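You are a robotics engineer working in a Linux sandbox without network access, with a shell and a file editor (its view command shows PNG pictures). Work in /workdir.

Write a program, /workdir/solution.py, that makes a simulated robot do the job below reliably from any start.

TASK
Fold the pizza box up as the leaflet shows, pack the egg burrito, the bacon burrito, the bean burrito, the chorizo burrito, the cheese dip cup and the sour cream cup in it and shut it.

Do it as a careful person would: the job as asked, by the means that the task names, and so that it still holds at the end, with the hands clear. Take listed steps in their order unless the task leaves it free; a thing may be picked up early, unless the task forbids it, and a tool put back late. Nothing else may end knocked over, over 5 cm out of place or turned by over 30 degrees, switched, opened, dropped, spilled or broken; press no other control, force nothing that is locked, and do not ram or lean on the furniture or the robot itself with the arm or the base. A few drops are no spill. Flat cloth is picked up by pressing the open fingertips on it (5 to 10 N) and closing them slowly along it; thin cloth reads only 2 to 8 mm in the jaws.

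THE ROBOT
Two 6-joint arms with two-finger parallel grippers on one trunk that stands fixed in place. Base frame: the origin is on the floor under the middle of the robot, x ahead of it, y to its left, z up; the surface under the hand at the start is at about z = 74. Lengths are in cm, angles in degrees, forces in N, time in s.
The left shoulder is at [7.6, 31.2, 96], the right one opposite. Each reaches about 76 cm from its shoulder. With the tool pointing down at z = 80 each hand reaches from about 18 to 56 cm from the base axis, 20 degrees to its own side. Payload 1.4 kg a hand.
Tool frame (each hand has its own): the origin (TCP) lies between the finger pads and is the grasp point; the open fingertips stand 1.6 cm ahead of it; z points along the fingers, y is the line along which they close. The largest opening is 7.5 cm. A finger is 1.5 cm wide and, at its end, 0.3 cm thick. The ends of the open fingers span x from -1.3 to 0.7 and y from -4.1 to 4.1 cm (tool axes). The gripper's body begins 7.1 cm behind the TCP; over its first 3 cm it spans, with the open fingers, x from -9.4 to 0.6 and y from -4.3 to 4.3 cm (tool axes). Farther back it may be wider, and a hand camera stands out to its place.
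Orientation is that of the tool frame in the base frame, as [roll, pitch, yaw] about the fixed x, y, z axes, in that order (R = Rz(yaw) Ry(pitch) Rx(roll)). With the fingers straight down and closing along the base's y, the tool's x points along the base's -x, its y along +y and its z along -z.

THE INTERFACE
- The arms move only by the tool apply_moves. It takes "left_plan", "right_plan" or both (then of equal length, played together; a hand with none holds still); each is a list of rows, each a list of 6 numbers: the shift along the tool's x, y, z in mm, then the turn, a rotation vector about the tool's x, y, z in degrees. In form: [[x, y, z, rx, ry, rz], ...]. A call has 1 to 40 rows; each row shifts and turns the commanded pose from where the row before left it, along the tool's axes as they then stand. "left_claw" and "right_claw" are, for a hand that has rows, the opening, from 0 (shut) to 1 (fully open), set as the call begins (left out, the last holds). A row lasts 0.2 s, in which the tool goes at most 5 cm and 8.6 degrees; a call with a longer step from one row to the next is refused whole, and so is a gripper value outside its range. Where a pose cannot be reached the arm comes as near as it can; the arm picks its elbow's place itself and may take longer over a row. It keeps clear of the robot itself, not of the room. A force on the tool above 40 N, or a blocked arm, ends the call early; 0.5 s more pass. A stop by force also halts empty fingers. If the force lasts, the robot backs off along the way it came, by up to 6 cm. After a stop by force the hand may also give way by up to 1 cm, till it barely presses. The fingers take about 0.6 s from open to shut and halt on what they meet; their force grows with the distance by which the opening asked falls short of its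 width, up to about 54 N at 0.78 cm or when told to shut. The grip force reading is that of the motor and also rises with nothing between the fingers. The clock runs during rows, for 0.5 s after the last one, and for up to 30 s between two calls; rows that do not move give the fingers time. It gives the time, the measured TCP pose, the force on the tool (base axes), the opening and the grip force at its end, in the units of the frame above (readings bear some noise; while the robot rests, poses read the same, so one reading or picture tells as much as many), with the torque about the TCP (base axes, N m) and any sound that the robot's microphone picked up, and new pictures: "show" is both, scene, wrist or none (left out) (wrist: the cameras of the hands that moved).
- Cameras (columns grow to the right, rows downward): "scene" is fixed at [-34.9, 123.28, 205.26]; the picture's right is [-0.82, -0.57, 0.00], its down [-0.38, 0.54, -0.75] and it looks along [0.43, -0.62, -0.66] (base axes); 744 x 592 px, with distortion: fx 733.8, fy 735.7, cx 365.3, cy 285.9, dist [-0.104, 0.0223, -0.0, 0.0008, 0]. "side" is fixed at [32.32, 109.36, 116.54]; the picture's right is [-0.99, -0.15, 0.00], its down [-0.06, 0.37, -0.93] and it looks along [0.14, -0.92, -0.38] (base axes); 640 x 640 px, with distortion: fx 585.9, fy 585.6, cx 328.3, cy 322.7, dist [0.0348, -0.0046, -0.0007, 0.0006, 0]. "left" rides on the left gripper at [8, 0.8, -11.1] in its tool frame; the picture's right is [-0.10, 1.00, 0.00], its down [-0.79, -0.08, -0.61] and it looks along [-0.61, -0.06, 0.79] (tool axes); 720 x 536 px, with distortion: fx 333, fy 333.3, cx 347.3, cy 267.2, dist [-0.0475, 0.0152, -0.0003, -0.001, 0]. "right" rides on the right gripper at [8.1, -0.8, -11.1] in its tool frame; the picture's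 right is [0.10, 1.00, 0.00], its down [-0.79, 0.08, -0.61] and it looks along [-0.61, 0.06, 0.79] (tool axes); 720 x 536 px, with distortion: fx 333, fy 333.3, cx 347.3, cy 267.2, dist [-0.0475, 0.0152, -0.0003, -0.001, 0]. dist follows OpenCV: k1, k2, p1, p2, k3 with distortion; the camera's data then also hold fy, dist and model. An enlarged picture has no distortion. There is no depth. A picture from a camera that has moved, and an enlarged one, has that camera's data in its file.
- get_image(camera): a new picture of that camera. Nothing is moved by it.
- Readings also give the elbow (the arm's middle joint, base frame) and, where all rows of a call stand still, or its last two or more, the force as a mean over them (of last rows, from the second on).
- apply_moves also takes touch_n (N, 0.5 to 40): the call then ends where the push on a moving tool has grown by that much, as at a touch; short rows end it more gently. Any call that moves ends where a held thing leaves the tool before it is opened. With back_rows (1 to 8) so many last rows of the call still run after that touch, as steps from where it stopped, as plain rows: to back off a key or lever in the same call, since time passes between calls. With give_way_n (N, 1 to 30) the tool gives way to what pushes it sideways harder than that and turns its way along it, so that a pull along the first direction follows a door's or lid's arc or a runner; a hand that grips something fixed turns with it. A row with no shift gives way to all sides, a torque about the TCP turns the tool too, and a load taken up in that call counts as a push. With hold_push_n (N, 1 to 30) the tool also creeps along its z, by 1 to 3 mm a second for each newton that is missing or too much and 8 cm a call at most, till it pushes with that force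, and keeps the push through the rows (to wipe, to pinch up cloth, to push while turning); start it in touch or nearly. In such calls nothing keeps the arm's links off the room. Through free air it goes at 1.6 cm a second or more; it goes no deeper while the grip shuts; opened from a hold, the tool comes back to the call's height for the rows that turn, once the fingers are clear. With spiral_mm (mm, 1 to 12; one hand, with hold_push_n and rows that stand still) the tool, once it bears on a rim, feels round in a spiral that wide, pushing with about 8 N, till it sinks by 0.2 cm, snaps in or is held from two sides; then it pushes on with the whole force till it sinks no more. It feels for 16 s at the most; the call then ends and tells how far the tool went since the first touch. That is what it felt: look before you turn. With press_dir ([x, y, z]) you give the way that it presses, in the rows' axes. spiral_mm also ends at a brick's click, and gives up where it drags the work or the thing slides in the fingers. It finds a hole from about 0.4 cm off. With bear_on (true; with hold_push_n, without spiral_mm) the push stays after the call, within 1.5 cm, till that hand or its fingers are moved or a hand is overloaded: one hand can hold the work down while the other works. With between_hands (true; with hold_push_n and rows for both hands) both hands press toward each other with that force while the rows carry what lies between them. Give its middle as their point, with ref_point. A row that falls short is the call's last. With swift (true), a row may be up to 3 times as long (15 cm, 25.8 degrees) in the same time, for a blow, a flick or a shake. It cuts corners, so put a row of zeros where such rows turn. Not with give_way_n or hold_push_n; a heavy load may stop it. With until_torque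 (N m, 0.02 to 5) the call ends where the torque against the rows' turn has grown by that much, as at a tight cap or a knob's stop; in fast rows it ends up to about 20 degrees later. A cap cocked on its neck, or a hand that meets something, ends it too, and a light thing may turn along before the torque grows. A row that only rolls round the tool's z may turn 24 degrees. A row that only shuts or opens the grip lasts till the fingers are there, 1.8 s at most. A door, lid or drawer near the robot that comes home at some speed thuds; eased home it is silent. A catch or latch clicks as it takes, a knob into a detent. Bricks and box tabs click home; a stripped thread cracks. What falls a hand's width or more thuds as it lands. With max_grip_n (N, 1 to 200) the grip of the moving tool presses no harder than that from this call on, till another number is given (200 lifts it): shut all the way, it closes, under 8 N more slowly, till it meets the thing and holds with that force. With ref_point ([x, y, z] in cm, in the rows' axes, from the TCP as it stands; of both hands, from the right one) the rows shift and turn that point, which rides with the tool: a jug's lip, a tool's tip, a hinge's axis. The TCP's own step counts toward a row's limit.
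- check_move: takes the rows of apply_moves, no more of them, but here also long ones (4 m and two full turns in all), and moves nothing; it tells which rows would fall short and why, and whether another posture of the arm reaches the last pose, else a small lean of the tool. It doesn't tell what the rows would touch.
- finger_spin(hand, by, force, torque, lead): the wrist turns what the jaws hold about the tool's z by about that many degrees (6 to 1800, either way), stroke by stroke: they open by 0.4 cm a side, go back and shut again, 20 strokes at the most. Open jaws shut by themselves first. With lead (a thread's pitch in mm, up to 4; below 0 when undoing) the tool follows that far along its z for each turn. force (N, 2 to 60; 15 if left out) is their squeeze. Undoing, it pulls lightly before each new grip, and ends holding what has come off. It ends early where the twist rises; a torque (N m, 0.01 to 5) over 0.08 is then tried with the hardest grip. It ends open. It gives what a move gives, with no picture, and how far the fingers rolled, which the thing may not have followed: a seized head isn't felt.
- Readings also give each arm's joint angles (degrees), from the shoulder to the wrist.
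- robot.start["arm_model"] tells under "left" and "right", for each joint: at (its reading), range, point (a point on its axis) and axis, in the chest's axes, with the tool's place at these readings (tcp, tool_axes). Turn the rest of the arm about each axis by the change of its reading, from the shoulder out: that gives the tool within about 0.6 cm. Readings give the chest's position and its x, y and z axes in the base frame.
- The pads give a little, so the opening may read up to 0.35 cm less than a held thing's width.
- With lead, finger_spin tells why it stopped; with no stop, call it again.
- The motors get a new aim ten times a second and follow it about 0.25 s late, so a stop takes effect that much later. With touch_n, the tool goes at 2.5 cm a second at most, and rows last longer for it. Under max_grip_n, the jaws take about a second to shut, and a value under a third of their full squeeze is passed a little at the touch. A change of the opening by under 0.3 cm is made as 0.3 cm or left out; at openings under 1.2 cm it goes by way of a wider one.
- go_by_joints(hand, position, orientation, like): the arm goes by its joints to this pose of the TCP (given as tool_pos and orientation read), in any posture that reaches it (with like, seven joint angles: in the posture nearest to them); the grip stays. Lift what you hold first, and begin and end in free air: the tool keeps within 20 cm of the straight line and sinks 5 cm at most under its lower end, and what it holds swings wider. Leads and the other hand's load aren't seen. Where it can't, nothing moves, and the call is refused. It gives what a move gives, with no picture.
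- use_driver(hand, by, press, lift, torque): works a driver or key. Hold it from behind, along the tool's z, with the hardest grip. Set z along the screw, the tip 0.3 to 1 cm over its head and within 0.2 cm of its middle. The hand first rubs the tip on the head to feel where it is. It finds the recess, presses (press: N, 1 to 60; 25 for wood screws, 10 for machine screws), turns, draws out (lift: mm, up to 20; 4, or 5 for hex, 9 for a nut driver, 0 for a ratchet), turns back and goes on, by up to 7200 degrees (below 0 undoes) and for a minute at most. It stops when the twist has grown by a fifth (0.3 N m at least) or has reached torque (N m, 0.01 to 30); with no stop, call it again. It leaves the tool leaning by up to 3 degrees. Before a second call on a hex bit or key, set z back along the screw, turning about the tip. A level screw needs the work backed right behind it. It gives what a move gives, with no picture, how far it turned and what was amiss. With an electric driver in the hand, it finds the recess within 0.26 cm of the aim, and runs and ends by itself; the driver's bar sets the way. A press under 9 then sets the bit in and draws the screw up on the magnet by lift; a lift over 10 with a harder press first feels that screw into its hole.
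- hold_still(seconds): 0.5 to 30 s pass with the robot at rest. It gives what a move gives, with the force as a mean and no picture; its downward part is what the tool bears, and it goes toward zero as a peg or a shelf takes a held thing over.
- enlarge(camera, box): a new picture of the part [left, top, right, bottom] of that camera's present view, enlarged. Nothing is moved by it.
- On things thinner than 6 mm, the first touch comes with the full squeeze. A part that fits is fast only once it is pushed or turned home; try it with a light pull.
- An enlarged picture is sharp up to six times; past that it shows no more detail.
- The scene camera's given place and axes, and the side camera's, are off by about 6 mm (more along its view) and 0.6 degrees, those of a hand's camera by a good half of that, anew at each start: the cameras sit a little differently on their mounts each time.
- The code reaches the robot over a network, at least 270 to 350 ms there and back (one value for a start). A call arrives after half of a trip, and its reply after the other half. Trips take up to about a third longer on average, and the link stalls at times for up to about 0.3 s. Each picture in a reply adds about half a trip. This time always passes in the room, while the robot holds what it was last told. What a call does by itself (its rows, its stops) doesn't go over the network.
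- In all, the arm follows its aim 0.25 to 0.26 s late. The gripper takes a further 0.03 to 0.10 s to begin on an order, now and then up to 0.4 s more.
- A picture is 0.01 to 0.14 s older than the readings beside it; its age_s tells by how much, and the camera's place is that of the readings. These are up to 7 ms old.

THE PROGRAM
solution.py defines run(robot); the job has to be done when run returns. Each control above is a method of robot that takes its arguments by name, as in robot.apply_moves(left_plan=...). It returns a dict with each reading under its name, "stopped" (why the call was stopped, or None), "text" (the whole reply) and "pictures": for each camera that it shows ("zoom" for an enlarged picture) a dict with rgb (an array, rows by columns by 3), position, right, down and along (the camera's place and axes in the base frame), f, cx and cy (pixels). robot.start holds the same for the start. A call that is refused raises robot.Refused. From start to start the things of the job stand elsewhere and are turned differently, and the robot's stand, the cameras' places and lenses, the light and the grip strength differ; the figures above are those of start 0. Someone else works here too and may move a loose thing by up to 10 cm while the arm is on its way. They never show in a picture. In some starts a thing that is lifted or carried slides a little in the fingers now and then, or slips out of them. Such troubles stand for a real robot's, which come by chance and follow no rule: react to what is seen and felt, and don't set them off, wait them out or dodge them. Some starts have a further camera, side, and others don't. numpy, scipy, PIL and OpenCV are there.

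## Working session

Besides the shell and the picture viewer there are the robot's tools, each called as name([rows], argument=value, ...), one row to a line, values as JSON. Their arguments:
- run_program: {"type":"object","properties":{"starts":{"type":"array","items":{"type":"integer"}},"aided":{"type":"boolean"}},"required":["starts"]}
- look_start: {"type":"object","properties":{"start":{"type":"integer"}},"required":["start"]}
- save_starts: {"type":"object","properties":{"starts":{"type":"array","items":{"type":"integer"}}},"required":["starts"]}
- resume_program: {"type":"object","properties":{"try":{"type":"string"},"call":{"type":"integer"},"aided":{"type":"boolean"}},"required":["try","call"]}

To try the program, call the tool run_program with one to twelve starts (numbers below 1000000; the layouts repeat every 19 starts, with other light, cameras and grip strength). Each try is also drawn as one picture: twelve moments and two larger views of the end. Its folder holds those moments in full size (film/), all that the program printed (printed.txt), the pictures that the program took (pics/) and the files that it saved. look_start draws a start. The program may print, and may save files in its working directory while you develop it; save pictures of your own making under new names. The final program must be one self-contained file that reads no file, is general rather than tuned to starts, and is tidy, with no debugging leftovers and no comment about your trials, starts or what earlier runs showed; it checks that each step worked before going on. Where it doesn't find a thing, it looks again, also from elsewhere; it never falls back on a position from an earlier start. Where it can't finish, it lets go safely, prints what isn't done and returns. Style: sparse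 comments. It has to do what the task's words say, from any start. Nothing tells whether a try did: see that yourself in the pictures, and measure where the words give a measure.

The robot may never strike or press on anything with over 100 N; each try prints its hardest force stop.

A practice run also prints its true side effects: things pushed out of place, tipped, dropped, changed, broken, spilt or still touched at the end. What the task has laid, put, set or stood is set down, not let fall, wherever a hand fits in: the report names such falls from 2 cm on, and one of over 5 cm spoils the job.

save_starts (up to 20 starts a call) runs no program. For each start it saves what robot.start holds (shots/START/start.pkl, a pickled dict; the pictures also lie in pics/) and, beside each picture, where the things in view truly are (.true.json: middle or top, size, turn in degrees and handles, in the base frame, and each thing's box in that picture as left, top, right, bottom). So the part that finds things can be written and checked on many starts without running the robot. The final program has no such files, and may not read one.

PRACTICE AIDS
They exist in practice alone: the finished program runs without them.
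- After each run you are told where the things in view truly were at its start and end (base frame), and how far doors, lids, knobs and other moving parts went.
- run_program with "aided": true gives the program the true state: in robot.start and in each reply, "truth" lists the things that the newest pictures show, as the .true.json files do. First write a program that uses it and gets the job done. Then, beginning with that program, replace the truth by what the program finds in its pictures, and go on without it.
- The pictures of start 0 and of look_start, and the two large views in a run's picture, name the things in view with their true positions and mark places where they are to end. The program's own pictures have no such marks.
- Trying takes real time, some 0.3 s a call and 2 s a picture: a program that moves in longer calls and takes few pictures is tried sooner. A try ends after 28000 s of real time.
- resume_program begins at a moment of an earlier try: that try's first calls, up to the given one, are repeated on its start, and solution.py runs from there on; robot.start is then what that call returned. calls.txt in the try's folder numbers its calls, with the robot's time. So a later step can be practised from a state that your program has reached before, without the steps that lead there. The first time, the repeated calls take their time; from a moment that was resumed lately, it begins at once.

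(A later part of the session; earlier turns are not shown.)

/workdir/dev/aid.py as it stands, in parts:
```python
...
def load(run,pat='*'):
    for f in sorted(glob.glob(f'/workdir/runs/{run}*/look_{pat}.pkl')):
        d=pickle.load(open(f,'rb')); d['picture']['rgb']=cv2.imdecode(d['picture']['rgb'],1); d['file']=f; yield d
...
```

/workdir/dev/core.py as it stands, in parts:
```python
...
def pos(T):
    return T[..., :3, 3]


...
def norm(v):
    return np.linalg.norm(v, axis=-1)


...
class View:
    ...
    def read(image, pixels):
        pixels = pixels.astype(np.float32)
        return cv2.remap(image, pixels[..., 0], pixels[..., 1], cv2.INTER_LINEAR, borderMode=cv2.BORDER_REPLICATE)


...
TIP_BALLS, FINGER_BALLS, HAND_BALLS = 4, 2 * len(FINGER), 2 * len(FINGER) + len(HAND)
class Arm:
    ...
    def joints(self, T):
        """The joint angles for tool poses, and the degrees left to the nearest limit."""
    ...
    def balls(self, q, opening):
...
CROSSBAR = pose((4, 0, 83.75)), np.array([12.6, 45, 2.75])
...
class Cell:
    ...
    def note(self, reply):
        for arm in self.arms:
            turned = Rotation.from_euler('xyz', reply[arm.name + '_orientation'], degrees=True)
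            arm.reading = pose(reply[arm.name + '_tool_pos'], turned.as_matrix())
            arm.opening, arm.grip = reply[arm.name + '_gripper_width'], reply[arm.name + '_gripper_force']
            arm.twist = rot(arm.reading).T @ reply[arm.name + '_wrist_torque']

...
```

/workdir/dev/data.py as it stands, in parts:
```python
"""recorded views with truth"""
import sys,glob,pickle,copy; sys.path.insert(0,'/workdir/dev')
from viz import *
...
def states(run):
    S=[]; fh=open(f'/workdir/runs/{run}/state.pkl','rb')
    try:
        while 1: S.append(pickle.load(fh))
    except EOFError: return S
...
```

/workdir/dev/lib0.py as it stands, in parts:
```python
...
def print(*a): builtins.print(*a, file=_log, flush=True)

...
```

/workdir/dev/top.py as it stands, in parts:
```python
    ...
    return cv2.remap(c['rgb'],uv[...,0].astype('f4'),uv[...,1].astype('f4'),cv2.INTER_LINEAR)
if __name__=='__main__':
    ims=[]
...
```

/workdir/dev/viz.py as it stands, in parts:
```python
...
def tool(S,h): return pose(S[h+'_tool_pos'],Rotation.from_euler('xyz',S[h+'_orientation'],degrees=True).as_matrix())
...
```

View /tmp/a.png

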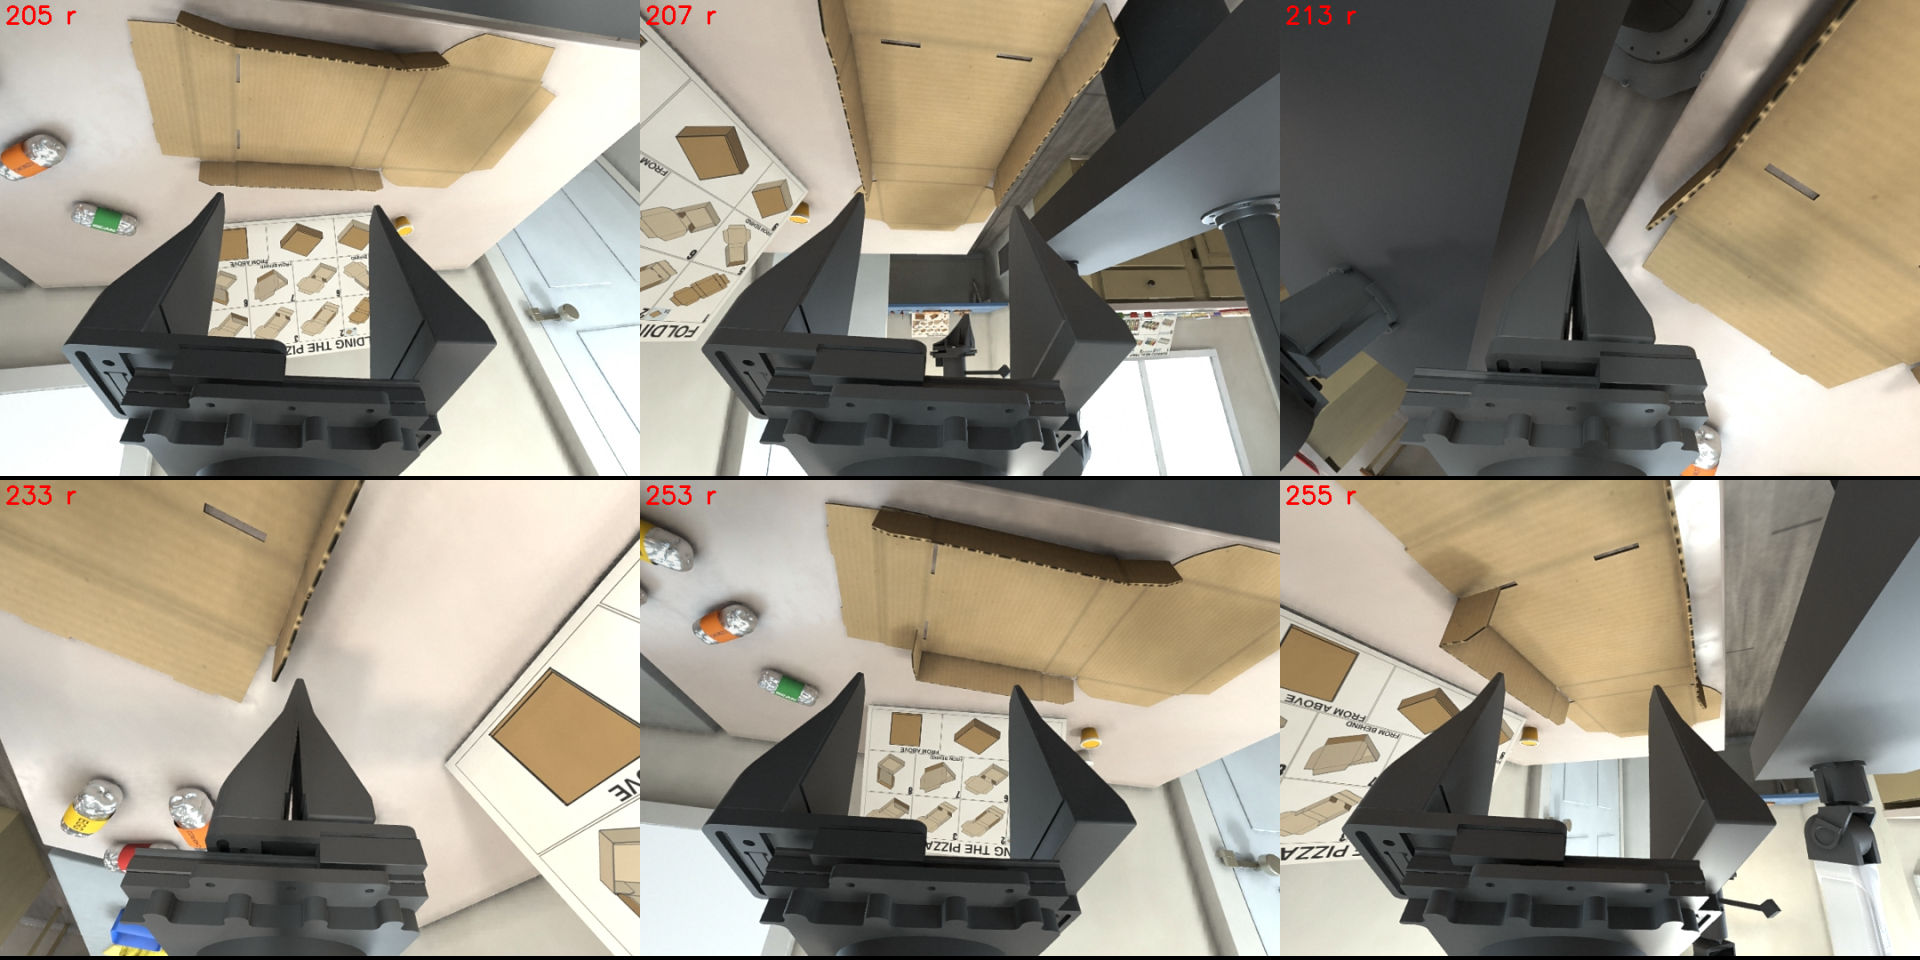

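```bash
cd /workdir; dev/lg 075_start3 287:339 '.' 'travel' | cut -c1-150; dev/lg 075_start12 323:352 '.' 'travel' | cut -c1-150; grep -n "def ear" -A28 dev/ops.py | head -60
```

```text
== 075_start3
#287 LOOK r [(354, 33), (233, 24)] [34.8 2.3 -1.6] b=[0. 0.1 -0. ] fs=87 ns=86 | TRUE [34.5 2.5 -1. ] t0 fs=86 ns=85 ffe=-8 nfe=-6 nbe=-6
STEP folding the front ears #287 t=728 cpu=105
 choose sweep_way r 0.7 z=[-0.3, 0.17, -0.94] x=[-0.22, 0.94, 0.24]
 choose sweep_way r 2.4 z=[-0.0, 0.0, -1.0] x=[-0.26, 0.97, -0.0]
 choose press_way l 1.8 z=[0.0, 0.0, -1.0] x=[0.0, 1.0, 0.0]
#290 press<square_up l tip=[3.3 19.3 0.1] F=[-0.2 -0. -17.2] w=0.00 g=45
 choose sweep_way r 0.7 z=[-0.3, 0.17, -0.94] x=[-0.22, 0.94, 0.24]
#293 AIM r [(50, 50)] [34.3 2.7 -1.4] b=[0. -0. -0.] fs=87 ns=85 | TRUE [34.5 2.5 -1. ] t0 ns=85 fbe=-8 nfe=-6 nbe=-6
#294 settle<overfold r tip=[-16.4 -15.7 5. ] F=[-0.8 7.2 -14. ] w=0.00 g=45
#295 settle<overfold r tip=[-14.9 -14.7 4. ] F=[0.4 6.1 -11.3] w=0.00 g=45
#296 overfold<square_up r tip=[-13.7 -15.1 4.9] F=[0.9 5.9 -10.3] w=0.00 g=46
#297 overfold<square_up r tip=[-12.9 -14.5 3.9] F=[1.3 5.8 -10. ] w=0.00 g=46
#298 overfold<square_up r tip=[-11.2 -14.6 3.7] F=[1.8 6. -9.5] w=0.00 g=45
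#299 overfold<square_up r tip=[-10. -14.4 3.6] F=[2.8 5.5 -7.1] w=0.00 g=45
#300 overfold<square_up r tip=[-9.3 -14. 3.7] F=[3.4 6. -6.4] w=0.00 g=45
#301 overfold<square_up r tip=[-8.5 -13.9 3.7] F=[4.2 6.2 -5.6] w=0.00 g=45
#302 overfold<square_up r tip=[-8.6 -13.6 3.8] F=[3.6 7.6 -6.8] w=0.00 g=45
#303 overfold<square_up r tip=[-8.7 -13. 4. ] F=[3.8 8.3 -7. ] w=0.00 g=45
#304 overfold<square_up r tip=[-9.2 -12. 4.1] F=[2.8 8.4 -7.8] w=0.00 g=45
#305 overfold<square_up r tip=[-10.6 -10. 4.2] F=[4.1 5.8 -6.2] w=0.00 g=45
#306 overfold<square_up r tip=[-11.5 -8.8 3.9] F=[3.5 5.8 -7.2] w=0.00 g=45
#307 overfold<square_up r tip=[-11.5 -8.4 3.4] F=[3.8 6.1 -7.7] w=0.00 g=45
#308 overfold<square_up r tip=[-9.7 -13.8 4.6] F=[3.5 2.6 -3.4] w=0.00 g=45
#309 lift_off<overfold r tip=[-12.2 -15.1 5.8] F=[2.3 3. -4.3] w=0.00 g=45
#310 lift_off<overfold r tip=[-11. -14.6 12.7] F=[3.2 2.9 -3. ] w=0.00 g=45
 choose sweep_way r 2.1 z=[-0.0, -0.0, -1.0] x=[-0.5, 0.87, -0.0]
#312 AIM r [(56, 33)] [34.8 2.2 -1.6] b=[-0. 0. -0.1] fs=86 ns=85 nfe=90 | TRUE [34.5 2.6 -1. ] t0 ffe=-8 fbe=-8
#313 settle<overfold r tip=[13.7 -14.6 4.7] F=[0.9 1.7 -3.6] w=0.00 g=45
#314 settle<overfold r tip=[14.3 -14.3 4. ] F=[-0.1 1.6 -3.5] w=0.00 g=45
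#315 settle<overfold r tip=[14.7 -14.3 3.6] F=[-1. 1.5 -2.4] w=0.00 g=45
#316 overfold<square_up r tip=[13.6 -14.3 4.7] F=[-1.8 1.2 -2.8] w=0.00 g=45
#317 overfold<square_up r tip=[13.5 -14.3 4.5] F=[-2.8 1.6 -4.8] w=0.00 g=45
#318 overfold<square_up r tip=[11. -14.8 3.2] F=[-3.1 1.6 -4.7] w=0.00 g=45
#319 overfold<square_up r tip=[8.2 -14.6 3. ] F=[0. 1.9 -2.8] w=0.00 g=45
#320 overfold<square_up r tip=[6.4 -14.9 2.1] F=[2.8 2.1 1.7] w=0.00 g=45
#321 overfold<square_up r tip=[6.4 -13.6 3.1] F=[2.5 2.2 0.9] w=0.00 g=45
#322 overfold<square_up r tip=[6.3 -12.9 3.3] F=[2.4 2.8 1.7] w=0.00 g=46
#323 overfold<square_up r tip=[6.5 -12.1 3.8] F=[1.9 3.5 0.3] w=0.00 g=45
#324 overfold<square_up r tip=[6.4 -10.5 3.7] F=[1.6 3.4 0.8] w=0.00 g=45
#325 overfold<square_up r tip=[6.8 -8.8 3.7] F=[1.7 3. 1.2] w=0.00 g=45
#326 overfold<square_up r tip=[7.2 -7.6 3.4] F=[1.7 2.5 2. ] w=0.00 g=45
#327 overfold<square_up r tip=[7.6 -6.7 3.2] F=[2. 2. 3.1] w=0.00 g=45
#328 overfold<square_up r tip=[7.9 -6.5 3.5] F=[2.4 1.8 3.4] w=0.00 g=45
#329 overfold<square_up r tip=[6.1 -12.8 3.3] F=[1.3 0.3 2.5] w=0.00 g=45
#330 lift_off<overfold r tip=[5.5 -13.4 3.2] F=[1.4 1.4 1.1] w=0.00 g=45
#331 lift_off<overfold r tip=[4.7 -13.7 9.8] F=[4.3 2.4 4.5] w=0.00 g=45
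#332 lift_off<square_up l tip=[3.4 19.7 0.3] F=[0.1 -0.1 -1.6] w=0.00 g=44
#333 lift_off<square_up l tip=[2.9 19.9 5.4] F=[-0.4 -0.9 3.4] w=0.00 g=44
#338 LOOK r [(219, 33), (249, 8)] [32.6 3.6 -8.7] b=[0. 0. -0.2] fs=84 ns=85 ffe=3 nfe=8 | TRUE [32.2 3.5 -8. ] t0 fs=83 ns=85 ffe=2 nfe=8
STEP folding the front ears #338 t=834 cpu=115
 choose sweep_way r -80.7 z=[-0.34, 0.0, -0.94] x=[-0.24, 0.97, 0.09]
 choose sweep_way r 2.2 z=[0.0, -0.0, -1.0] x=[-0.26, 0.97, -0.0]
 choose press_way l 1.8 z=[0.0, 0.0, -1.0] x=[0.5, 0.87, 0.0]
== 075_start12
#323 LOOK r [(333, 19), (244, 28)] [37.2 0.9 -3.5] b=[0. 0. -0.1] fs=85 ns=89 | TRUE [37.2 0.4 -4. ] t0 fs=84 ns=89 nfe=-22 nbe=-22
STEP folding the front ears #323 t=781 cpu=103
 choose sweep_way r 1.9 z=[-0.15, 0.09, -0.98] x=[-0.25, 0.96, 0.12]
 choose sweep_way r 2.3 z=[0.0, 0.0, -1.0] x=[-0.26, 0.97, -0.0]
 choose press_way l 1.8 z=[0.0, 0.0, -1.0] x=[-0.87, -0.5, 0.0]
#326 press<square_up l tip=[-0.3 19.7 0.2] F=[-0.1 -1.5 -17.8] w=0.00 g=42
 choose sweep_way r 1.9 z=[-0.15, 0.09, -0.98] x=[-0.25, 0.96, 0.12]
#329 AIM r [(98, 34)] [36.7 0.6 -3.3] b=[0. 0. 0.1] fs=84 ns=89 | TRUE [37.2 0.4 -4. ] t0 ns=89 nfe=-22 nbe=-22
#330 settle<overfold r tip=[-15.1 -15.4 4.7] F=[0.3 5.9 -13.3] w=0.00 g=40
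#331 settle<overfold r tip=[-14. -14.8 3.8] F=[0.4 5.4 -11.8] w=0.00 g=40
#332 overfold<square_up r tip=[-12.6 -15.1 4.6] F=[1.1 5.5 -11.4] w=0.00 g=40
#333 overfold<square_up r tip=[-12.5 -14.8 4. ] F=[2. 5.7 -11.6] w=0.00 g=40
#334 overfold<square_up r tip=[-11.7 -14.4 3.7] F=[2.2 5.7 -11.2] w=0.00 g=40
#335 overfold<square_up r tip=[-10.1 -14.2 3.6] F=[2.5 5.3 -9.2] w=0.00 g=40
#336 overfold<square_up r tip=[-9.2 -14. 3.5] F=[2.5 4.7 -7. ] w=0.00 g=40
#337 overfold<square_up r tip=[-9.1 -14. 3.5] F=[3.1 5.1 -6.9] w=0.00 g=40
#338 overfold<square_up r tip=[-8.4 -13.8 3.6] F=[3.7 5.3 -7. ] w=0.00 g=40
#339 overfold<square_up r tip=[-8.5 -13.4 3.7] F=[4.1 6.7 -7.3] w=0.00 g=39
#340 overfold<square_up r tip=[-7.9 -13.5 3.7] F=[4.9 7. -6.7] w=0.00 g=40
#341 overfold<square_up r tip=[-8.4 -13. 3.7] F=[4. 8. -7.8] w=0.00 g=40
#342 overfold<square_up r tip=[-9.3 -12. 3.6] F=[3.6 7.4 -7. ] w=0.00 g=40
#343 overfold<square_up r tip=[-10.1 -10.6 3.6] F=[2.9 6.8 -6.6] w=0.00 g=40
#344 overfold<square_up r tip=[-11. -8.9 3.4] F=[3. 5.6 -5. ] w=0.00 g=40
#345 overfold<square_up r tip=[-10.6 -7.5 3.1] F=[3.3 3.8 -4.3] w=0.00 g=40
#346 overfold<square_up r tip=[-8.9 -13.4 4.5] F=[2.5 2.6 -5.9] w=0.00 g=40
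#347 lift_off<overfold r tip=[-10.7 -14.2 5.3] F=[1.9 2.5 -5. ] w=0.00 g=40
#348 lift_off<overfold r tip=[-10.1 -13.9 12.5] F=[2.5 2.5 -4.1] w=0.00 g=40
 choose sweep_way r 2.3 z=[0.0, -0.0, -1.0] x=[-0.26, 0.97, 0.0]
#350 AIM r [(70, 22)] [36.8 0.1 -3.4] b=[-0. 0. 0.] fs=83 ns=89 nfe=90 | TRUE [37.2 0.4 -4. ] t0 ffe=-2 nbe=-22
#351 settle<overfold r tip=[11.7 -15.3 2.9] F=[2.1 1.4 0.3] w=0.00 g=40
#352 settle<overfold r tip=[12.8 -14.6 3. ] F=[2.4 1.2 1.3] w=0.00 g=40
125:def ear_path(b,h,su,sv,top=142):
126-    W,B=b.box(); H=W(su*10.9,sv*10.3,4.); e=B[:,1]*sv; o=[]
127-    for sg,r in ((1,3.6),(-1,4.1)):
128-        for t in (0,6,12,18):
129-            T=rotv(-B[:,1]*t*np.sign(B[:,0]@(H-[6,30 if h=='left' else -30,0]))); way=[]
130-            for th in np.linspace(0,top,15):
131-                Q=Rz(th*su*sv); way.append((H+Q@e*r,T@Q@frame(-up,x=-sg*e)))
132-            o.append((min(8,*(margin(h,*x) for x in way))-t*.15+sg*.2,sg,t,way))
133-    m,sg,t,way=max(o,key=lambda x:x[0]); print('ear',h,su,sv,round(m,1),sg,t)
134-    return way
135:def ear(b,h,su,sv,top=142):
136-    way=ear_path(b,h,su,sv,top); C=h[0]+'c'; W,B=b.box(); p,R=way[0]
137-    travel(b,h,p+B[:,0]*su*.6,R,z=84,**{C:.6},max_grip_n=200); b.pic(h)
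138-    b.go(**{h:[(p,R,3)],C:0},max_grip_n=25,tag='pinch'); b.pic(h); b.angles()
139-    b.go(**{h:way},tag='ear'); b.pic(h); b.angles()
140-    b.go(**{h:way[:7:-1]},tag='back'); p,R=way[8]
141-    b.go(**{h:[(p,R,2),*rise(h,p,R,84)],C:.35},max_grip_n=200,tag='out'); b.pic(h); b.angles()
142-
143-def pair(h,x,a): return gap(*((x,a) if h=='left' else (a,x)))
144-def grip_wall(b,h,spots,avoid,N=12):
145-    """pinch an upright wall at one of the spots (point on the wall, outward normal, how far out it leans there)"""
146-    o=[]
147-    for i,(P,n,out) in enumerate(spots):
148-        for sg in (1,-1):
149-            for lam in range(-35,36,7):
150-                R=frame(-up,y=sg*n)@Ry(lam); m=min(margin(h,P,R),margin(h,P+up*4,R))
151-                if m<2: continue
152-                pc,Rc,k=bearable(h,P,R,-up*N,P)
153-                g=min([9]+[pair(h,x,a) for a in avoid for x in ((P,R),(pc,Rc))])
154-                o.append((min(m,10)*.3+min(g,6)+k*10-abs(lam)*.05-i*.3,i,R,m,g,k,sg,lam))
155-    sc,i,R,m,g,k,sg,lam=max(o,key=lambda t:t[0]); P,n,out=spots[i]; print('grip',i,round(m),round(g,1),round(k,2),sg,lam); C=h[0]+'c'
156-    travel(b,h,P+n*out+up*4.5,R,**{C:.6},max_grip_n=200)
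157-    b.go(**{h:[(P+n*out,R,4)]}); b.pic(h)
158-    b.go(**{h:[(P,R,6)],C:0},max_grip_n=45,tag='grip')
159-    return P,R
160-def bear(h,P,R,N=12,n=5): return (*bearable(h,P,R,-up*N,P)[:2],n)
161-def front_plan(b,h):
162-    W,B=b.box(); v=B[:,1]; ax=B[:,0]
163-    def dirn(a): return -v*np.cos(np.radians(a))+up*np.sin(np.radians(a))
```

```bash
cd /workdir; cat > /tmp/b.py <<'EOF'
import sys,re; sys.path.insert(0,'/workdir/dev')
from data import *
np.set_printoptions(precision=1)
def reply(run,n):
    t=open(f'/workdir/runs/{run}/text.txt').read(); m=re.search(rf'^# {n} \w+ (.*?)(?=^# |\Z)',t,re.S|re.M).group(1); d={}
    for l in m.split('\n'):
        k,_,v=l.partition(': ')
        try: d[k]=eval(v)
        except Exception: pass
    return d,m
if __name__=='__main__':
  for run,n,h in (('075_start3',136,'left'),('075_start5',156,'right'),('075_start5',186,'right'),('075_start12',244,'left'),('075_start12',247,'right'),('075_start5',321,'right'),('075_start3',345,'right'),('075_start12',429,'left')):
    d,m=reply(run,n); S=[s for s in states(run) if s[1]<n][-1][2]; arm=S[h]; T=tool(d,h); q=arm.joints(T)[0]
    mid,r=arm.balls(q,d[h+'_gripper_width']); g=norm(np.maximum(abs(mid-pos(CROSSBAR[0]))-CROSSBAR[1],0))-r; i=g.argmin()
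    print(run,n,h,'pos',pos(T),'z',np.round(T[:3,2],2).tolist(),'x',np.round(T[:3,0],2).tolist(),'q',q,'\n   bar',g.min().round(1),i,mid[i],'shoulder',((norm((mid-arm.base)[:HAND_BALLS,:2])-r[:HAND_BALLS]).min()).round(1),'off',arm.offsets,'chest',d['chest position'],'aimoff',pos(arm.aim)-pos(arm.reading))
EOF
python3 /tmp/b.py; dev/lg 075_start5 130:165 . | cut -c1-170
```

```text
075_start3 136 left pos [23.9 -2.  76.7] z [0.22, -0.04, -0.98] x [-0.17, 0.98, -0.07] q [ 67.2  38.5 104.8  29.7 100.8 -13.4] 
   bar 0.0 8 [18.2 -3.7 81.6] shoulder 24.0 off [-0.  -0.3  0.5 -0.9 -0.2 -0.5] chest [0.01, 0.0, 95.99] aimoff [-0.1  0.  -0. ]
075_start5 156 right pos [13.1 -5.5 94.5] z [0.7, -0.15, -0.7] x [-0.71, -0.06, -0.7] q [ 93.    5.7 111.6  77.6 133.8  99.1] 
   bar 6.4 1 [14.2 -1.8 93.5] shoulder 18.9 off [ 1.5 -0.1 -0.4 -3.3 -1.5 -2.6] chest [-0.01, 0.0, 95.99] aimoff [ 0.2 -0.2 -0. ]
075_start5 186 right pos [13.5 -4.7 94.6] z [0.72, -0.15, -0.67] x [-0.69, -0.12, -0.71] q [ 93.1   8.2 109.4  77.9 135.6  96.2] 
   bar 6.3 1 [14.5 -1.  93.4] shoulder 19.8 off [ 1.5 -0.1 -0.4 -3.3 -1.5 -2.6] chest [-0.01, 0.0, 95.99] aimoff [ 0. -0.  0.]
075_start12 244 left pos [13.7 -1.5 99. ] z [0.54, -0.02, -0.84] x [-0.84, 0.07, -0.54] q [ 85.7   8.2  94.2  73.5 122.7  80.2] 
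   bar 11.1 0 [14.2 -5.5 98.2] shoulder 25.2 off [-0.  -0.3 -0.1  1.4  1.8  0.6] chest [-0.01, -0.01, 96.0] aimoff [-0.1  0.   0.2]
075_start12 247 right pos [ 13.7  -0.6 100.5] z [0.55, -0.02, -0.83] x [-0.83, -0.01, -0.55] q [ 85.8   5.8  93.5  79.5 123.4  85.1] 
   bar 12.7 1 [14.5  3.4 99.8] shoulder 23.3 off [ 0.7  0.1 -0.2  0.4  1.7  1.9] chest [-0.01, -0.01, 96.0] aimoff [ 0.  0. -0.]
075_start5 321 right pos [ 17.6 -15.2  82.7] z [-0.45, -0.1, -0.89] x [-0.2, 0.98, -0.01] q [ 31.2  14.3 133.4  58.5  81.2 107.9] 
   bar -0.1 0 [ 17.1 -15.6  81.9] shoulder 14.6 off [ 1.5 -0.1 -0.4 -3.3 -1.5 -2.6] chest [-0.03, -0.01, 95.99] aimoff [ 1.4  1.  -1.3]
075_start3 345 right pos [ 26.2 -46.2 100.7] z [-0.19, -0.11, -0.98] x [-0.79, 0.61, 0.09] q [-32.5  11.8  87.2  86.9 100.9   4.9] 
   bar 15.3 32 [  9.6 -32.3 106.8] shoulder 15.0 off [-0.5 -0.6  0.   0.2 -0.7 -0.3] chest [0.01, -0.02, 96.0] aimoff [-0.   0.2 -2.5]
075_start12 429 left pos [24.  12.2 76.4] z [-0.0, 0.01, -1.0] x [0.04, 1.0, 0.01] q [ 51.4  24.6 130.4  25.7  90.4 -41.1] 
   bar 2.1 12 [20.2  4.5 83.1] shoulder 18.5 off [-0.  -0.3 -0.1  1.4  1.8  0.6] chest [-0.01, -0.01, 96.0] aimoff [ 0. -0. -0.]
== 075_start5
#130 LOOK l [(246, 3), (215, 7)] [33.6 -4.3 6.8] b=[-0. -0. -0.2] | TRUE [33. -5.1 4. ] t0
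 choose wedge_plan l -159.8 z=[0.02, 0.26, -0.96] x=[-0.13, 0.96, 0.26]
 choose wedge_plan r -148.1 z=[0.05, 0.01, -1.0] x=[0.12, -0.99, 0.0]
 choose wedge_plan l -0.7 z=[-0.02, -0.26, -0.96] x=[-0.13, 0.96, -0.26]
 choose wedge_plan r 0.3 z=[-0.05, -0.01, -1.0] x=[-0.12, 0.99, 0.0]
#133 AIM r [(119, 1)] [33.7 -4.3 6.7] b=[-0. -0. -0.1] | TRUE [33. -5.1 4. ] t0
#134 catch_edge<wedge r tip=[13.4 -3.5 1.9] F=[-0.2 -0. -0.4] w=6.54 g=0
#135 catch_edge<wedge r tip=[13.4 -3.5 0.7] F=[-0.6 0. -4.8] w=6.51 g=0
#136 catch_edge<wedge r tip=[12.4 -3.5 0.6] F=[-4. -0.1 -2.9] w=6.57 g=2
#137 catch_edge<wedge r tip=[11.4 -3.6 0.8] F=[-4.1 0.2 -3.6] w=6.57 g=1
#138 catch_edge<wedge r tip=[11.2 -4. -0. ] F=[-4. -0.9 -24.2] w=6.51 g=0
#139 catch_edge<wedge r tip=[11.2 -4. -0.1] F=[-3.9 -0.9 -23.9] w=6.51 g=0
#140 catch_edge<wedge r tip=[11.2 -4. -0.1] F=[-3.9 -1. -23.7] w=6.51 g=0
#141 wedge<side_wall r tip=[11.2 -4. -0.2] F=[-3.9 -0.9 -23.6] w=6.39 g=5
#142 wedge<side_wall r tip=[10.5 -4. 0.8] F=[-2.6 -1.4 -12.2] w=4.32 g=0
#143 wedge<side_wall r tip=[11.8 -4.2 0. ] F=[0.8 -0.5 -19.3] w=7.14 g=0
#144 wedge<side_wall r tip=[11.6 -4.3 0. ] F=[0.2 -1.1 -21.6] w=5.28 g=14
#145 wedge<side_wall r tip=[10.4 -4.3 1.8] F=[0.4 -1. -10.7] w=4.77 g=11
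#146 wedge<side_wall r tip=[10.2 -4.9 0.1] F=[0.8 -0.1 -20. ] w=6.15 g=0
#147 wedge<side_wall r tip=[10.3 -5. 0.1] F=[0.3 -1. -21.8] w=4.92 g=20
#148 wedge<side_wall r tip=[9.4 -4.9 2.3] F=[3.6 -0.3 -15.1] w=3.63 g=22
#149 wedge<side_wall r tip=[9.9 -4. 3.4] F=[5.2 1.3 -19.3] w=1.95 g=38
#150 wedge<side_wall r tip=[12.5 -2.2 4.4] F=[-1.5 0. -10.9] w=0.21 g=51
#151 lift_off<wedge r tip=[12.8 -1.9 4.6] F=[-0.2 -0.3 -0.5] w=0.21 g=51
#152 set_grip<lift_off r tip=[12.8 -1.9 4.6] F=[-0.3 -0.4 -0.4] w=5.49 g=0
#153 lift_off<wedge r tip=[12.5 -2.2 10.4] F=[-0.1 -0.2 -0.6] w=5.49 g=0
 TXT 156 ["right hand out of reach, approached as far as the arm can: row 38 (row 38: the arm would meet the robot's body; short by 0.6 cm and 4.0 degrees)", 'the right f
PRINT raising the side walls: the right hand could not reach its aim
#162 LOOK r [(283, 8), (330, 2)] [34.6 -1.4 1.6] b=[-0. 0. 0.1] fs=50 | TRUE [34.2 -2.8 -1. ] t0 fs=50
STEP raising the side walls #162 t=432 cpu=73
 choose wedge_plan l -142.2 z=[0.05, 0.09, -0.99] x=[-0.03, 1.0, 0.09]
 choose wedge_plan r -136.5 z=[0.05, -0.09, -0.99] x=[0.02, -1.0, 0.09]
 choose wedge_plan l -1.0 z=[-0.04, -0.34, -0.94] x=[-0.04, 0.94, -0.34]
 choose wedge_plan r -0.5 z=[-0.05, 0.09, -0.99] x=[-0.02, 1.0, 0.09]
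 choose wedge_plan l -142.2 z=[0.05, 0.09, -0.99] x=[-0.03, 1.0, 0.09]
 choose wedge_plan r -136.5 z=[0.05, -0.09, -0.99] x=[0.02, -1.0, 0.09]
 choose wedge_plan l -1.0 z=[-0.04, -0.34, -0.94] x=[-0.04, 0.94, -0.34]
 choose wedge_plan r -0.5 z=[-0.05, 0.09, -0.99] x=[-0.02, 1.0, 0.09]
#165 AIM r [(75, 16)] [34.5 -1.8 2.4] b=[0. 0. -0.1] fs=49 | TRUE [34.2 -2.8 -1. ] t0 fs=50
```

```bash
cd /workdir; ls runs/075_start12/film | head -20; python3 - <<'EOF'
import cv2,numpy as np
a=cv2.imread('/workdir/start0/pics/000_scene.png'); b=cv2.imread('/workdir/start0/pics/000_side.png')
b=cv2.resize(b,(592,592)); cv2.imwrite('/tmp/a.png',np.hstack([a,b]))
EOF
```

```text
00_0s.png
01_25s.png
02_85s.png
03_131s.png
04_195s.png
05_259s.png
06_377s.png
07_467s.png
08_644s.png
09_795s.png
10_1036s.png
11_1121s.png
```

View /tmp/a.png

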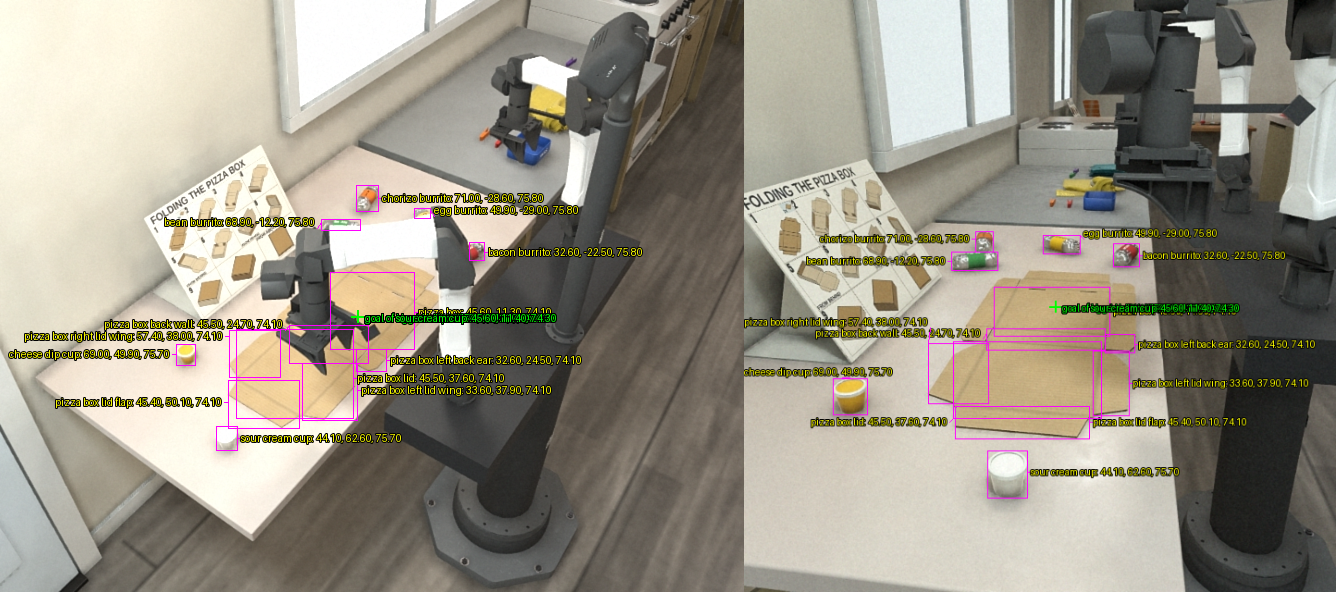

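```bash
cd /workdir; cat > /tmp/c.py <<'EOF'
from b import *
for run,n,h in (('075_start5',156,'right'),('075_start5',186,'right'),('075_start12',244,'left'),('075_start12',247,'right'),('075_start12',250,'right')):
    d,m=reply(run,n); S=[s for s in states(run) if s[1]<n][-1][2]; arm=S[h]; T=tool(d,h); q=arm.joints(T)[0]
    mid,r=arm.balls(q,d[h+'_gripper_width'])
    for x0 in (-4,-2,0):
        g=norm(mid[:,:2]-(x0,0))-r; i=g.argsort()[:2]; print(run,n,x0,g[i],i,mid[i].round(1).tolist())
import json
c=json.load(open('/workdir/start0/pics/000_scene.json')); R=np.array([c['right'],c['down'],c['along']]); P=np.array(c['position'])
for px in ((566,330),(553,327),(580,332),(600,200),(588,197),(613,204),(620,120)):
    ray=R.T@np.array([(px[0]-c['cx'])/c.get('fx',c.get('f')),(px[1]-c['cy'])/c['fy'],1]); print(px,P-ray*P[1]/ray[1])
EOF
cd /tmp; python3 c.py
```

```text
075_start5 156 -4 [2.8 4.1] [23 24] [[-1.9, -5.1, 96.6], [4.5, -0.9, 116.4]]
075_start5 156 -2 [2.1 2.2] [24 25] [[4.5, -0.9, 116.4], [4.3, 1.9, 108.2]]
075_start5 156 0 [0.1 0.3] [24 25] [[4.5, -0.9, 116.4], [4.3, 1.9, 108.2]]
075_start5 186 -4 [2.7 4. ] [23 24] [[-1.6, -4.9, 96.3], [4.4, 0.2, 116.1]]
075_start5 186 -2 [2.  2.2] [24 23] [[4.4, 0.2, 116.1], [-1.6, -4.9, 96.3]]
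075_start5 186 0 [-0.   0.7] [24 25] [[4.4, 0.2, 116.1], [4.2, 2.9, 107.9]]
075_start12 244 -4 [0.9 6.9] [23 22] [[-0.4, 0.2, 104.1], [4.1, -1.0, 106.5]]
075_start12 244 -2 [-1.1  4.9] [23 22] [[-0.4, 0.2, 104.1], [4.1, -1.0, 106.5]]
075_start12 244 0 [-2.2  2.9] [23 22] [[-0.4, 0.2, 104.1], [4.1, -1.0, 106.5]]
075_start12 247 -4 [0.9 6.7] [23 22] [[-0.6, -1.2, 105.5], [4.0, -0.3, 107.9]]
075_start12 247 -2 [-0.9  4.7] [23 22] [[-0.6, -1.2, 105.5], [4.0, -0.3, 107.9]]
075_start12 247 0 [-1.3  2.7] [23 22] [[-0.6, -1.2, 105.5], [4.0, -0.3, 107.9]]
075_start12 250 -4 [1.  6.8] [23 22] [[-0.5, -1.3, 105.2], [4.1, -0.4, 107.6]]
075_start12 250 -2 [-0.7  4.8] [23 22] [[-0.5, -1.3, 105.2], [4.1, -0.4, 107.6]]
075_start12 250 0 [-1.4  2.8] [23 22] [[-0.5, -1.3, 105.2], [4.1, -0.4, 107.6]]
(566, 330) [-4.3  0.  88.5]
(553, 327) [-1.3  0.  87.8]
(580, 332) [-7.5 -0.  89.7]
(600, 200) [ -4.6   0.  124. ]
(588, 197) [ -2.2   0.  123.8]
(613, 204) [ -7.2   0.  124.1]
(620, 120) [ -4.6   0.  141.2]
```

```bash
cd /workdir; cat dev/evi.py; dev/lg 075_start12 178:236 . 'travel|choose' | cut -c1-150;  dev/m 075_start12 200:236 3 640
```

```text
from data import *
import time
names=[n for n in SIZES if n.split()[0] in sys.argv[1].split(',')] or list(SIZES)
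for run in sys.argv[2:]:
    V_=list(views_of(run,0,int(__import__('os').environ.get('HI',62))))
    for name in names:
        t=time.time(); out=[]; fp=[]
        tr=V_[0][1]['all'].get(name)
        if tr is None: continue
        for v,d in V_:
            p=np.array([*tr[:2],77.5]); dist=norm(p-pos(v.camera()))
            if np.isfinite(v.sample(p+RING*2.5)[0]).all() and dist<62:
                sp,l=find_item(v,name,tr,4); out.append(f"{dist:.0f}:{l:.2f}"+(f"/{(sp[2]-tr[2]+90)%180-90:.0f}" if name in BURRITOS else f'/{norm((sp-tr)[:2]):.1f}'))
            sp,l=find_item(v,name,(47,0),(35,70))
            if norm((sp-tr)[:2])>5+dist*.05: fp.append((round(float(l),2),d['n']))
        print(run[4:],name[:6],' '.join(out),'| FP',sorted(fp)[::-1][:4],f'{time.time()-t:.0f}s')
== 075_start12
#178 LOOK l [(206, 3), (189, 2)] [43.1 6.5 26.5] b=[0. -0. -0.1] ns=71 | TRUE [43.3 6.4 26. ] t0 ns=72
STEP raising the side walls #178 t=440 cpu=75
#181 AIM l [(154, 1)] [43.1 6.6 26.2] b=[-0. -0. -0.3] ns=71 | TRUE [43.3 6.4 26. ] t0
#182 catch_edge<wedge l tip=[13.7 2.4 2.4] F=[-0.7 0.9 -0.8] w=6.50 g=0
#183 catch_edge<wedge l tip=[13.7 2.7 1. ] F=[-0.2 0.2 -3.8] w=6.47 g=0
#184 catch_edge<wedge l tip=[12.5 2.4 1. ] F=[-3.7 0.6 -3.4] w=6.53 g=1
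#185 catch_edge<wedge l tip=[11.5 2.5 1.1] F=[-3.4 0.5 -3.7] w=6.50 g=0
#186 catch_edge<wedge l tip=[11.3 2.8 -0.1] F=[-2.4 -0.5 -21. ] w=6.47 g=0
#187 catch_edge<wedge l tip=[11.3 2.8 -0.1] F=[-2.5 -0.4 -20.8] w=6.47 g=0
#188 catch_edge<wedge l tip=[11.2 2.8 -0.1] F=[-2.5 -0.4 -21.2] w=6.47 g=0
#189 wedge<side_wall l tip=[11.2 2.8 -0.1] F=[-2.6 -0.4 -21.4] w=6.34 g=9
#190 wedge<side_wall l tip=[10.4 2.7 1.2] F=[-1.3 1. -13.8] w=4.55 g=0
#191 wedge<side_wall l tip=[12.2 2.9 0.1] F=[1.4 -1.2 -17.5] w=7.20 g=0
#192 wedge<side_wall l tip=[12. 2.9 0.2] F=[1.1 -0.5 -20.5] w=6.06 g=10
#193 wedge<side_wall l tip=[12.3 3. 0.1] F=[0.6 -0.4 -20.1] w=5.07 g=3
#194 wedge<side_wall l tip=[10.3 3.6 0.6] F=[-1.2 2.4 -7.2] w=0.62 g=0
#195 wedge<side_wall l tip=[9.7 3.7 0.2] F=[-2.1 1.1 -9.4] w=0.00 g=8
#196 wedge<side_wall l tip=[10.1 3.5 1.3] F=[-0.5 0.6 -1.1] w=0.00 g=8
#197 lift_off<wedge l tip=[10.3 3.2 1.3] F=[-0.4 0.6 0.2] w=0.00 g=8
#198 set_grip<lift_off l tip=[10.2 3.3 1.2] F=[-0.9 1.1 0.3] w=5.54 g=0
#199 lift_off<wedge l tip=[10.2 3.4 7.2] F=[-0.9 0.9 -0.6] w=5.54 g=0
#203 LOOK l [(216, 2), (227, 1)] [42. 6.9 25.7] b=[0. -0. -0.3] ns=72 | TRUE [42.4 6.7 25. ] t0 ns=71
STEP raising the side walls #203 t=493 cpu=78
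#206 AIM l [(138, 7)] [41.9 6.8 25.7] b=[0. 0. -0.2] ns=72 | TRUE [42.4 6.7 25. ] t0
#207 catch_edge<wedge l tip=[13.7 6. 2.2] F=[-0.8 0.8 -1.2] w=6.50 g=0
#208 catch_edge<wedge l tip=[13.7 6.1 0.9] F=[-0.4 0.3 -4.5] w=6.47 g=0
#209 catch_edge<wedge l tip=[12.6 5.8 0.9] F=[-3.6 0.4 -3.3] w=6.53 g=1
#210 catch_edge<wedge l tip=[11.1 5.9 1. ] F=[-3.1 0.7 -3.9] w=6.50 g=0
#211 catch_edge<wedge l tip=[10.5 6.2 -0. ] F=[-2. -0.9 -22.3] w=6.45 g=0
#212 catch_edge<wedge l tip=[10.5 6.2 -0. ] F=[-2.3 -0.7 -22.6] w=6.47 g=0
#213 catch_edge<wedge l tip=[10.4 6.1 -0.1] F=[-2.1 -0.8 -22.3] w=6.47 g=0
#214 catch_edge<wedge l tip=[10.3 6.1 -0.1] F=[-2.2 -0.5 -22.3] w=6.47 g=0
#215 catch_edge<wedge l tip=[10.3 6.1 -0.1] F=[-2.1 -0.5 -22.2] w=6.47 g=0
#216 wedge<side_wall l tip=[10.6 5.9 -0. ] F=[-2.2 -0.6 -22.3] w=5.98 g=7
#217 wedge<side_wall l tip=[10. 6.2 1. ] F=[-2.7 0.1 -19.7] w=5.07 g=11
#218 wedge<side_wall l tip=[11.5 6. 0.1] F=[1.3 -0.6 -17.9] w=7.15 g=0
#219 wedge<side_wall l tip=[10.7 5.9 0.1] F=[1.7 -0.5 -20.7] w=5.38 g=0
#220 wedge<side_wall l tip=[9.6 5.8 2.1] F=[0.1 0.9 -11. ] w=4.76 g=14
#221 wedge<side_wall l tip=[10.6 5.9 0.1] F=[1. -1.3 -17.4] w=6.16 g=0
#222 wedge<side_wall l tip=[10.3 6.1 0.1] F=[1.8 -0.9 -20.2] w=4.97 g=20
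#223 wedge<side_wall l tip=[9.3 5.9 2.3] F=[1.8 0.3 -12.5] w=3.95 g=13
#224 wedge<side_wall l tip=[10.3 6.1 0.1] F=[1.3 -1.1 -17.5] w=6.16 g=0
#225 wedge<side_wall l tip=[9.5 6.2 0.1] F=[2.1 -0.5 -20.9] w=3.74 g=6
#226 wedge<side_wall l tip=[7.5 6. 0.5] F=[1.6 1.4 -6.7] w=0.68 g=28
#227 wedge<side_wall l tip=[7. 5.7 0.3] F=[-3. 0.9 -5.2] w=0.62 g=31
#228 wedge<side_wall l tip=[6.8 5.6 0.8] F=[-0.1 0.3 0.1] w=0.23 g=30
#229 lift_off<wedge l tip=[6.8 5.5 0.7] F=[-0.1 0.4 0.2] w=0.23 g=30
#230 set_grip<lift_off l tip=[6.8 5.5 0.7] F=[-0.1 0.4 0.4] w=5.51 g=0
#231 lift_off<wedge l tip=[6.9 5.5 6.8] F=[-0.5 0.6 -0.5] w=5.51 g=0
#235 LOOK l [(175, 48), (145, 33)] [37.9 4.9 24.9] b=[-0. -0. -0.1] fs=60 ns=83 | TRUE [38.9 4.9 24. ] t0 fs=68 ns=71
 spot [38. 0. 0.]
STEP moving the box #235 t=560 cpu=81
 spot [38. 0. 0.]
/workdir/runs/075_start12 5
```

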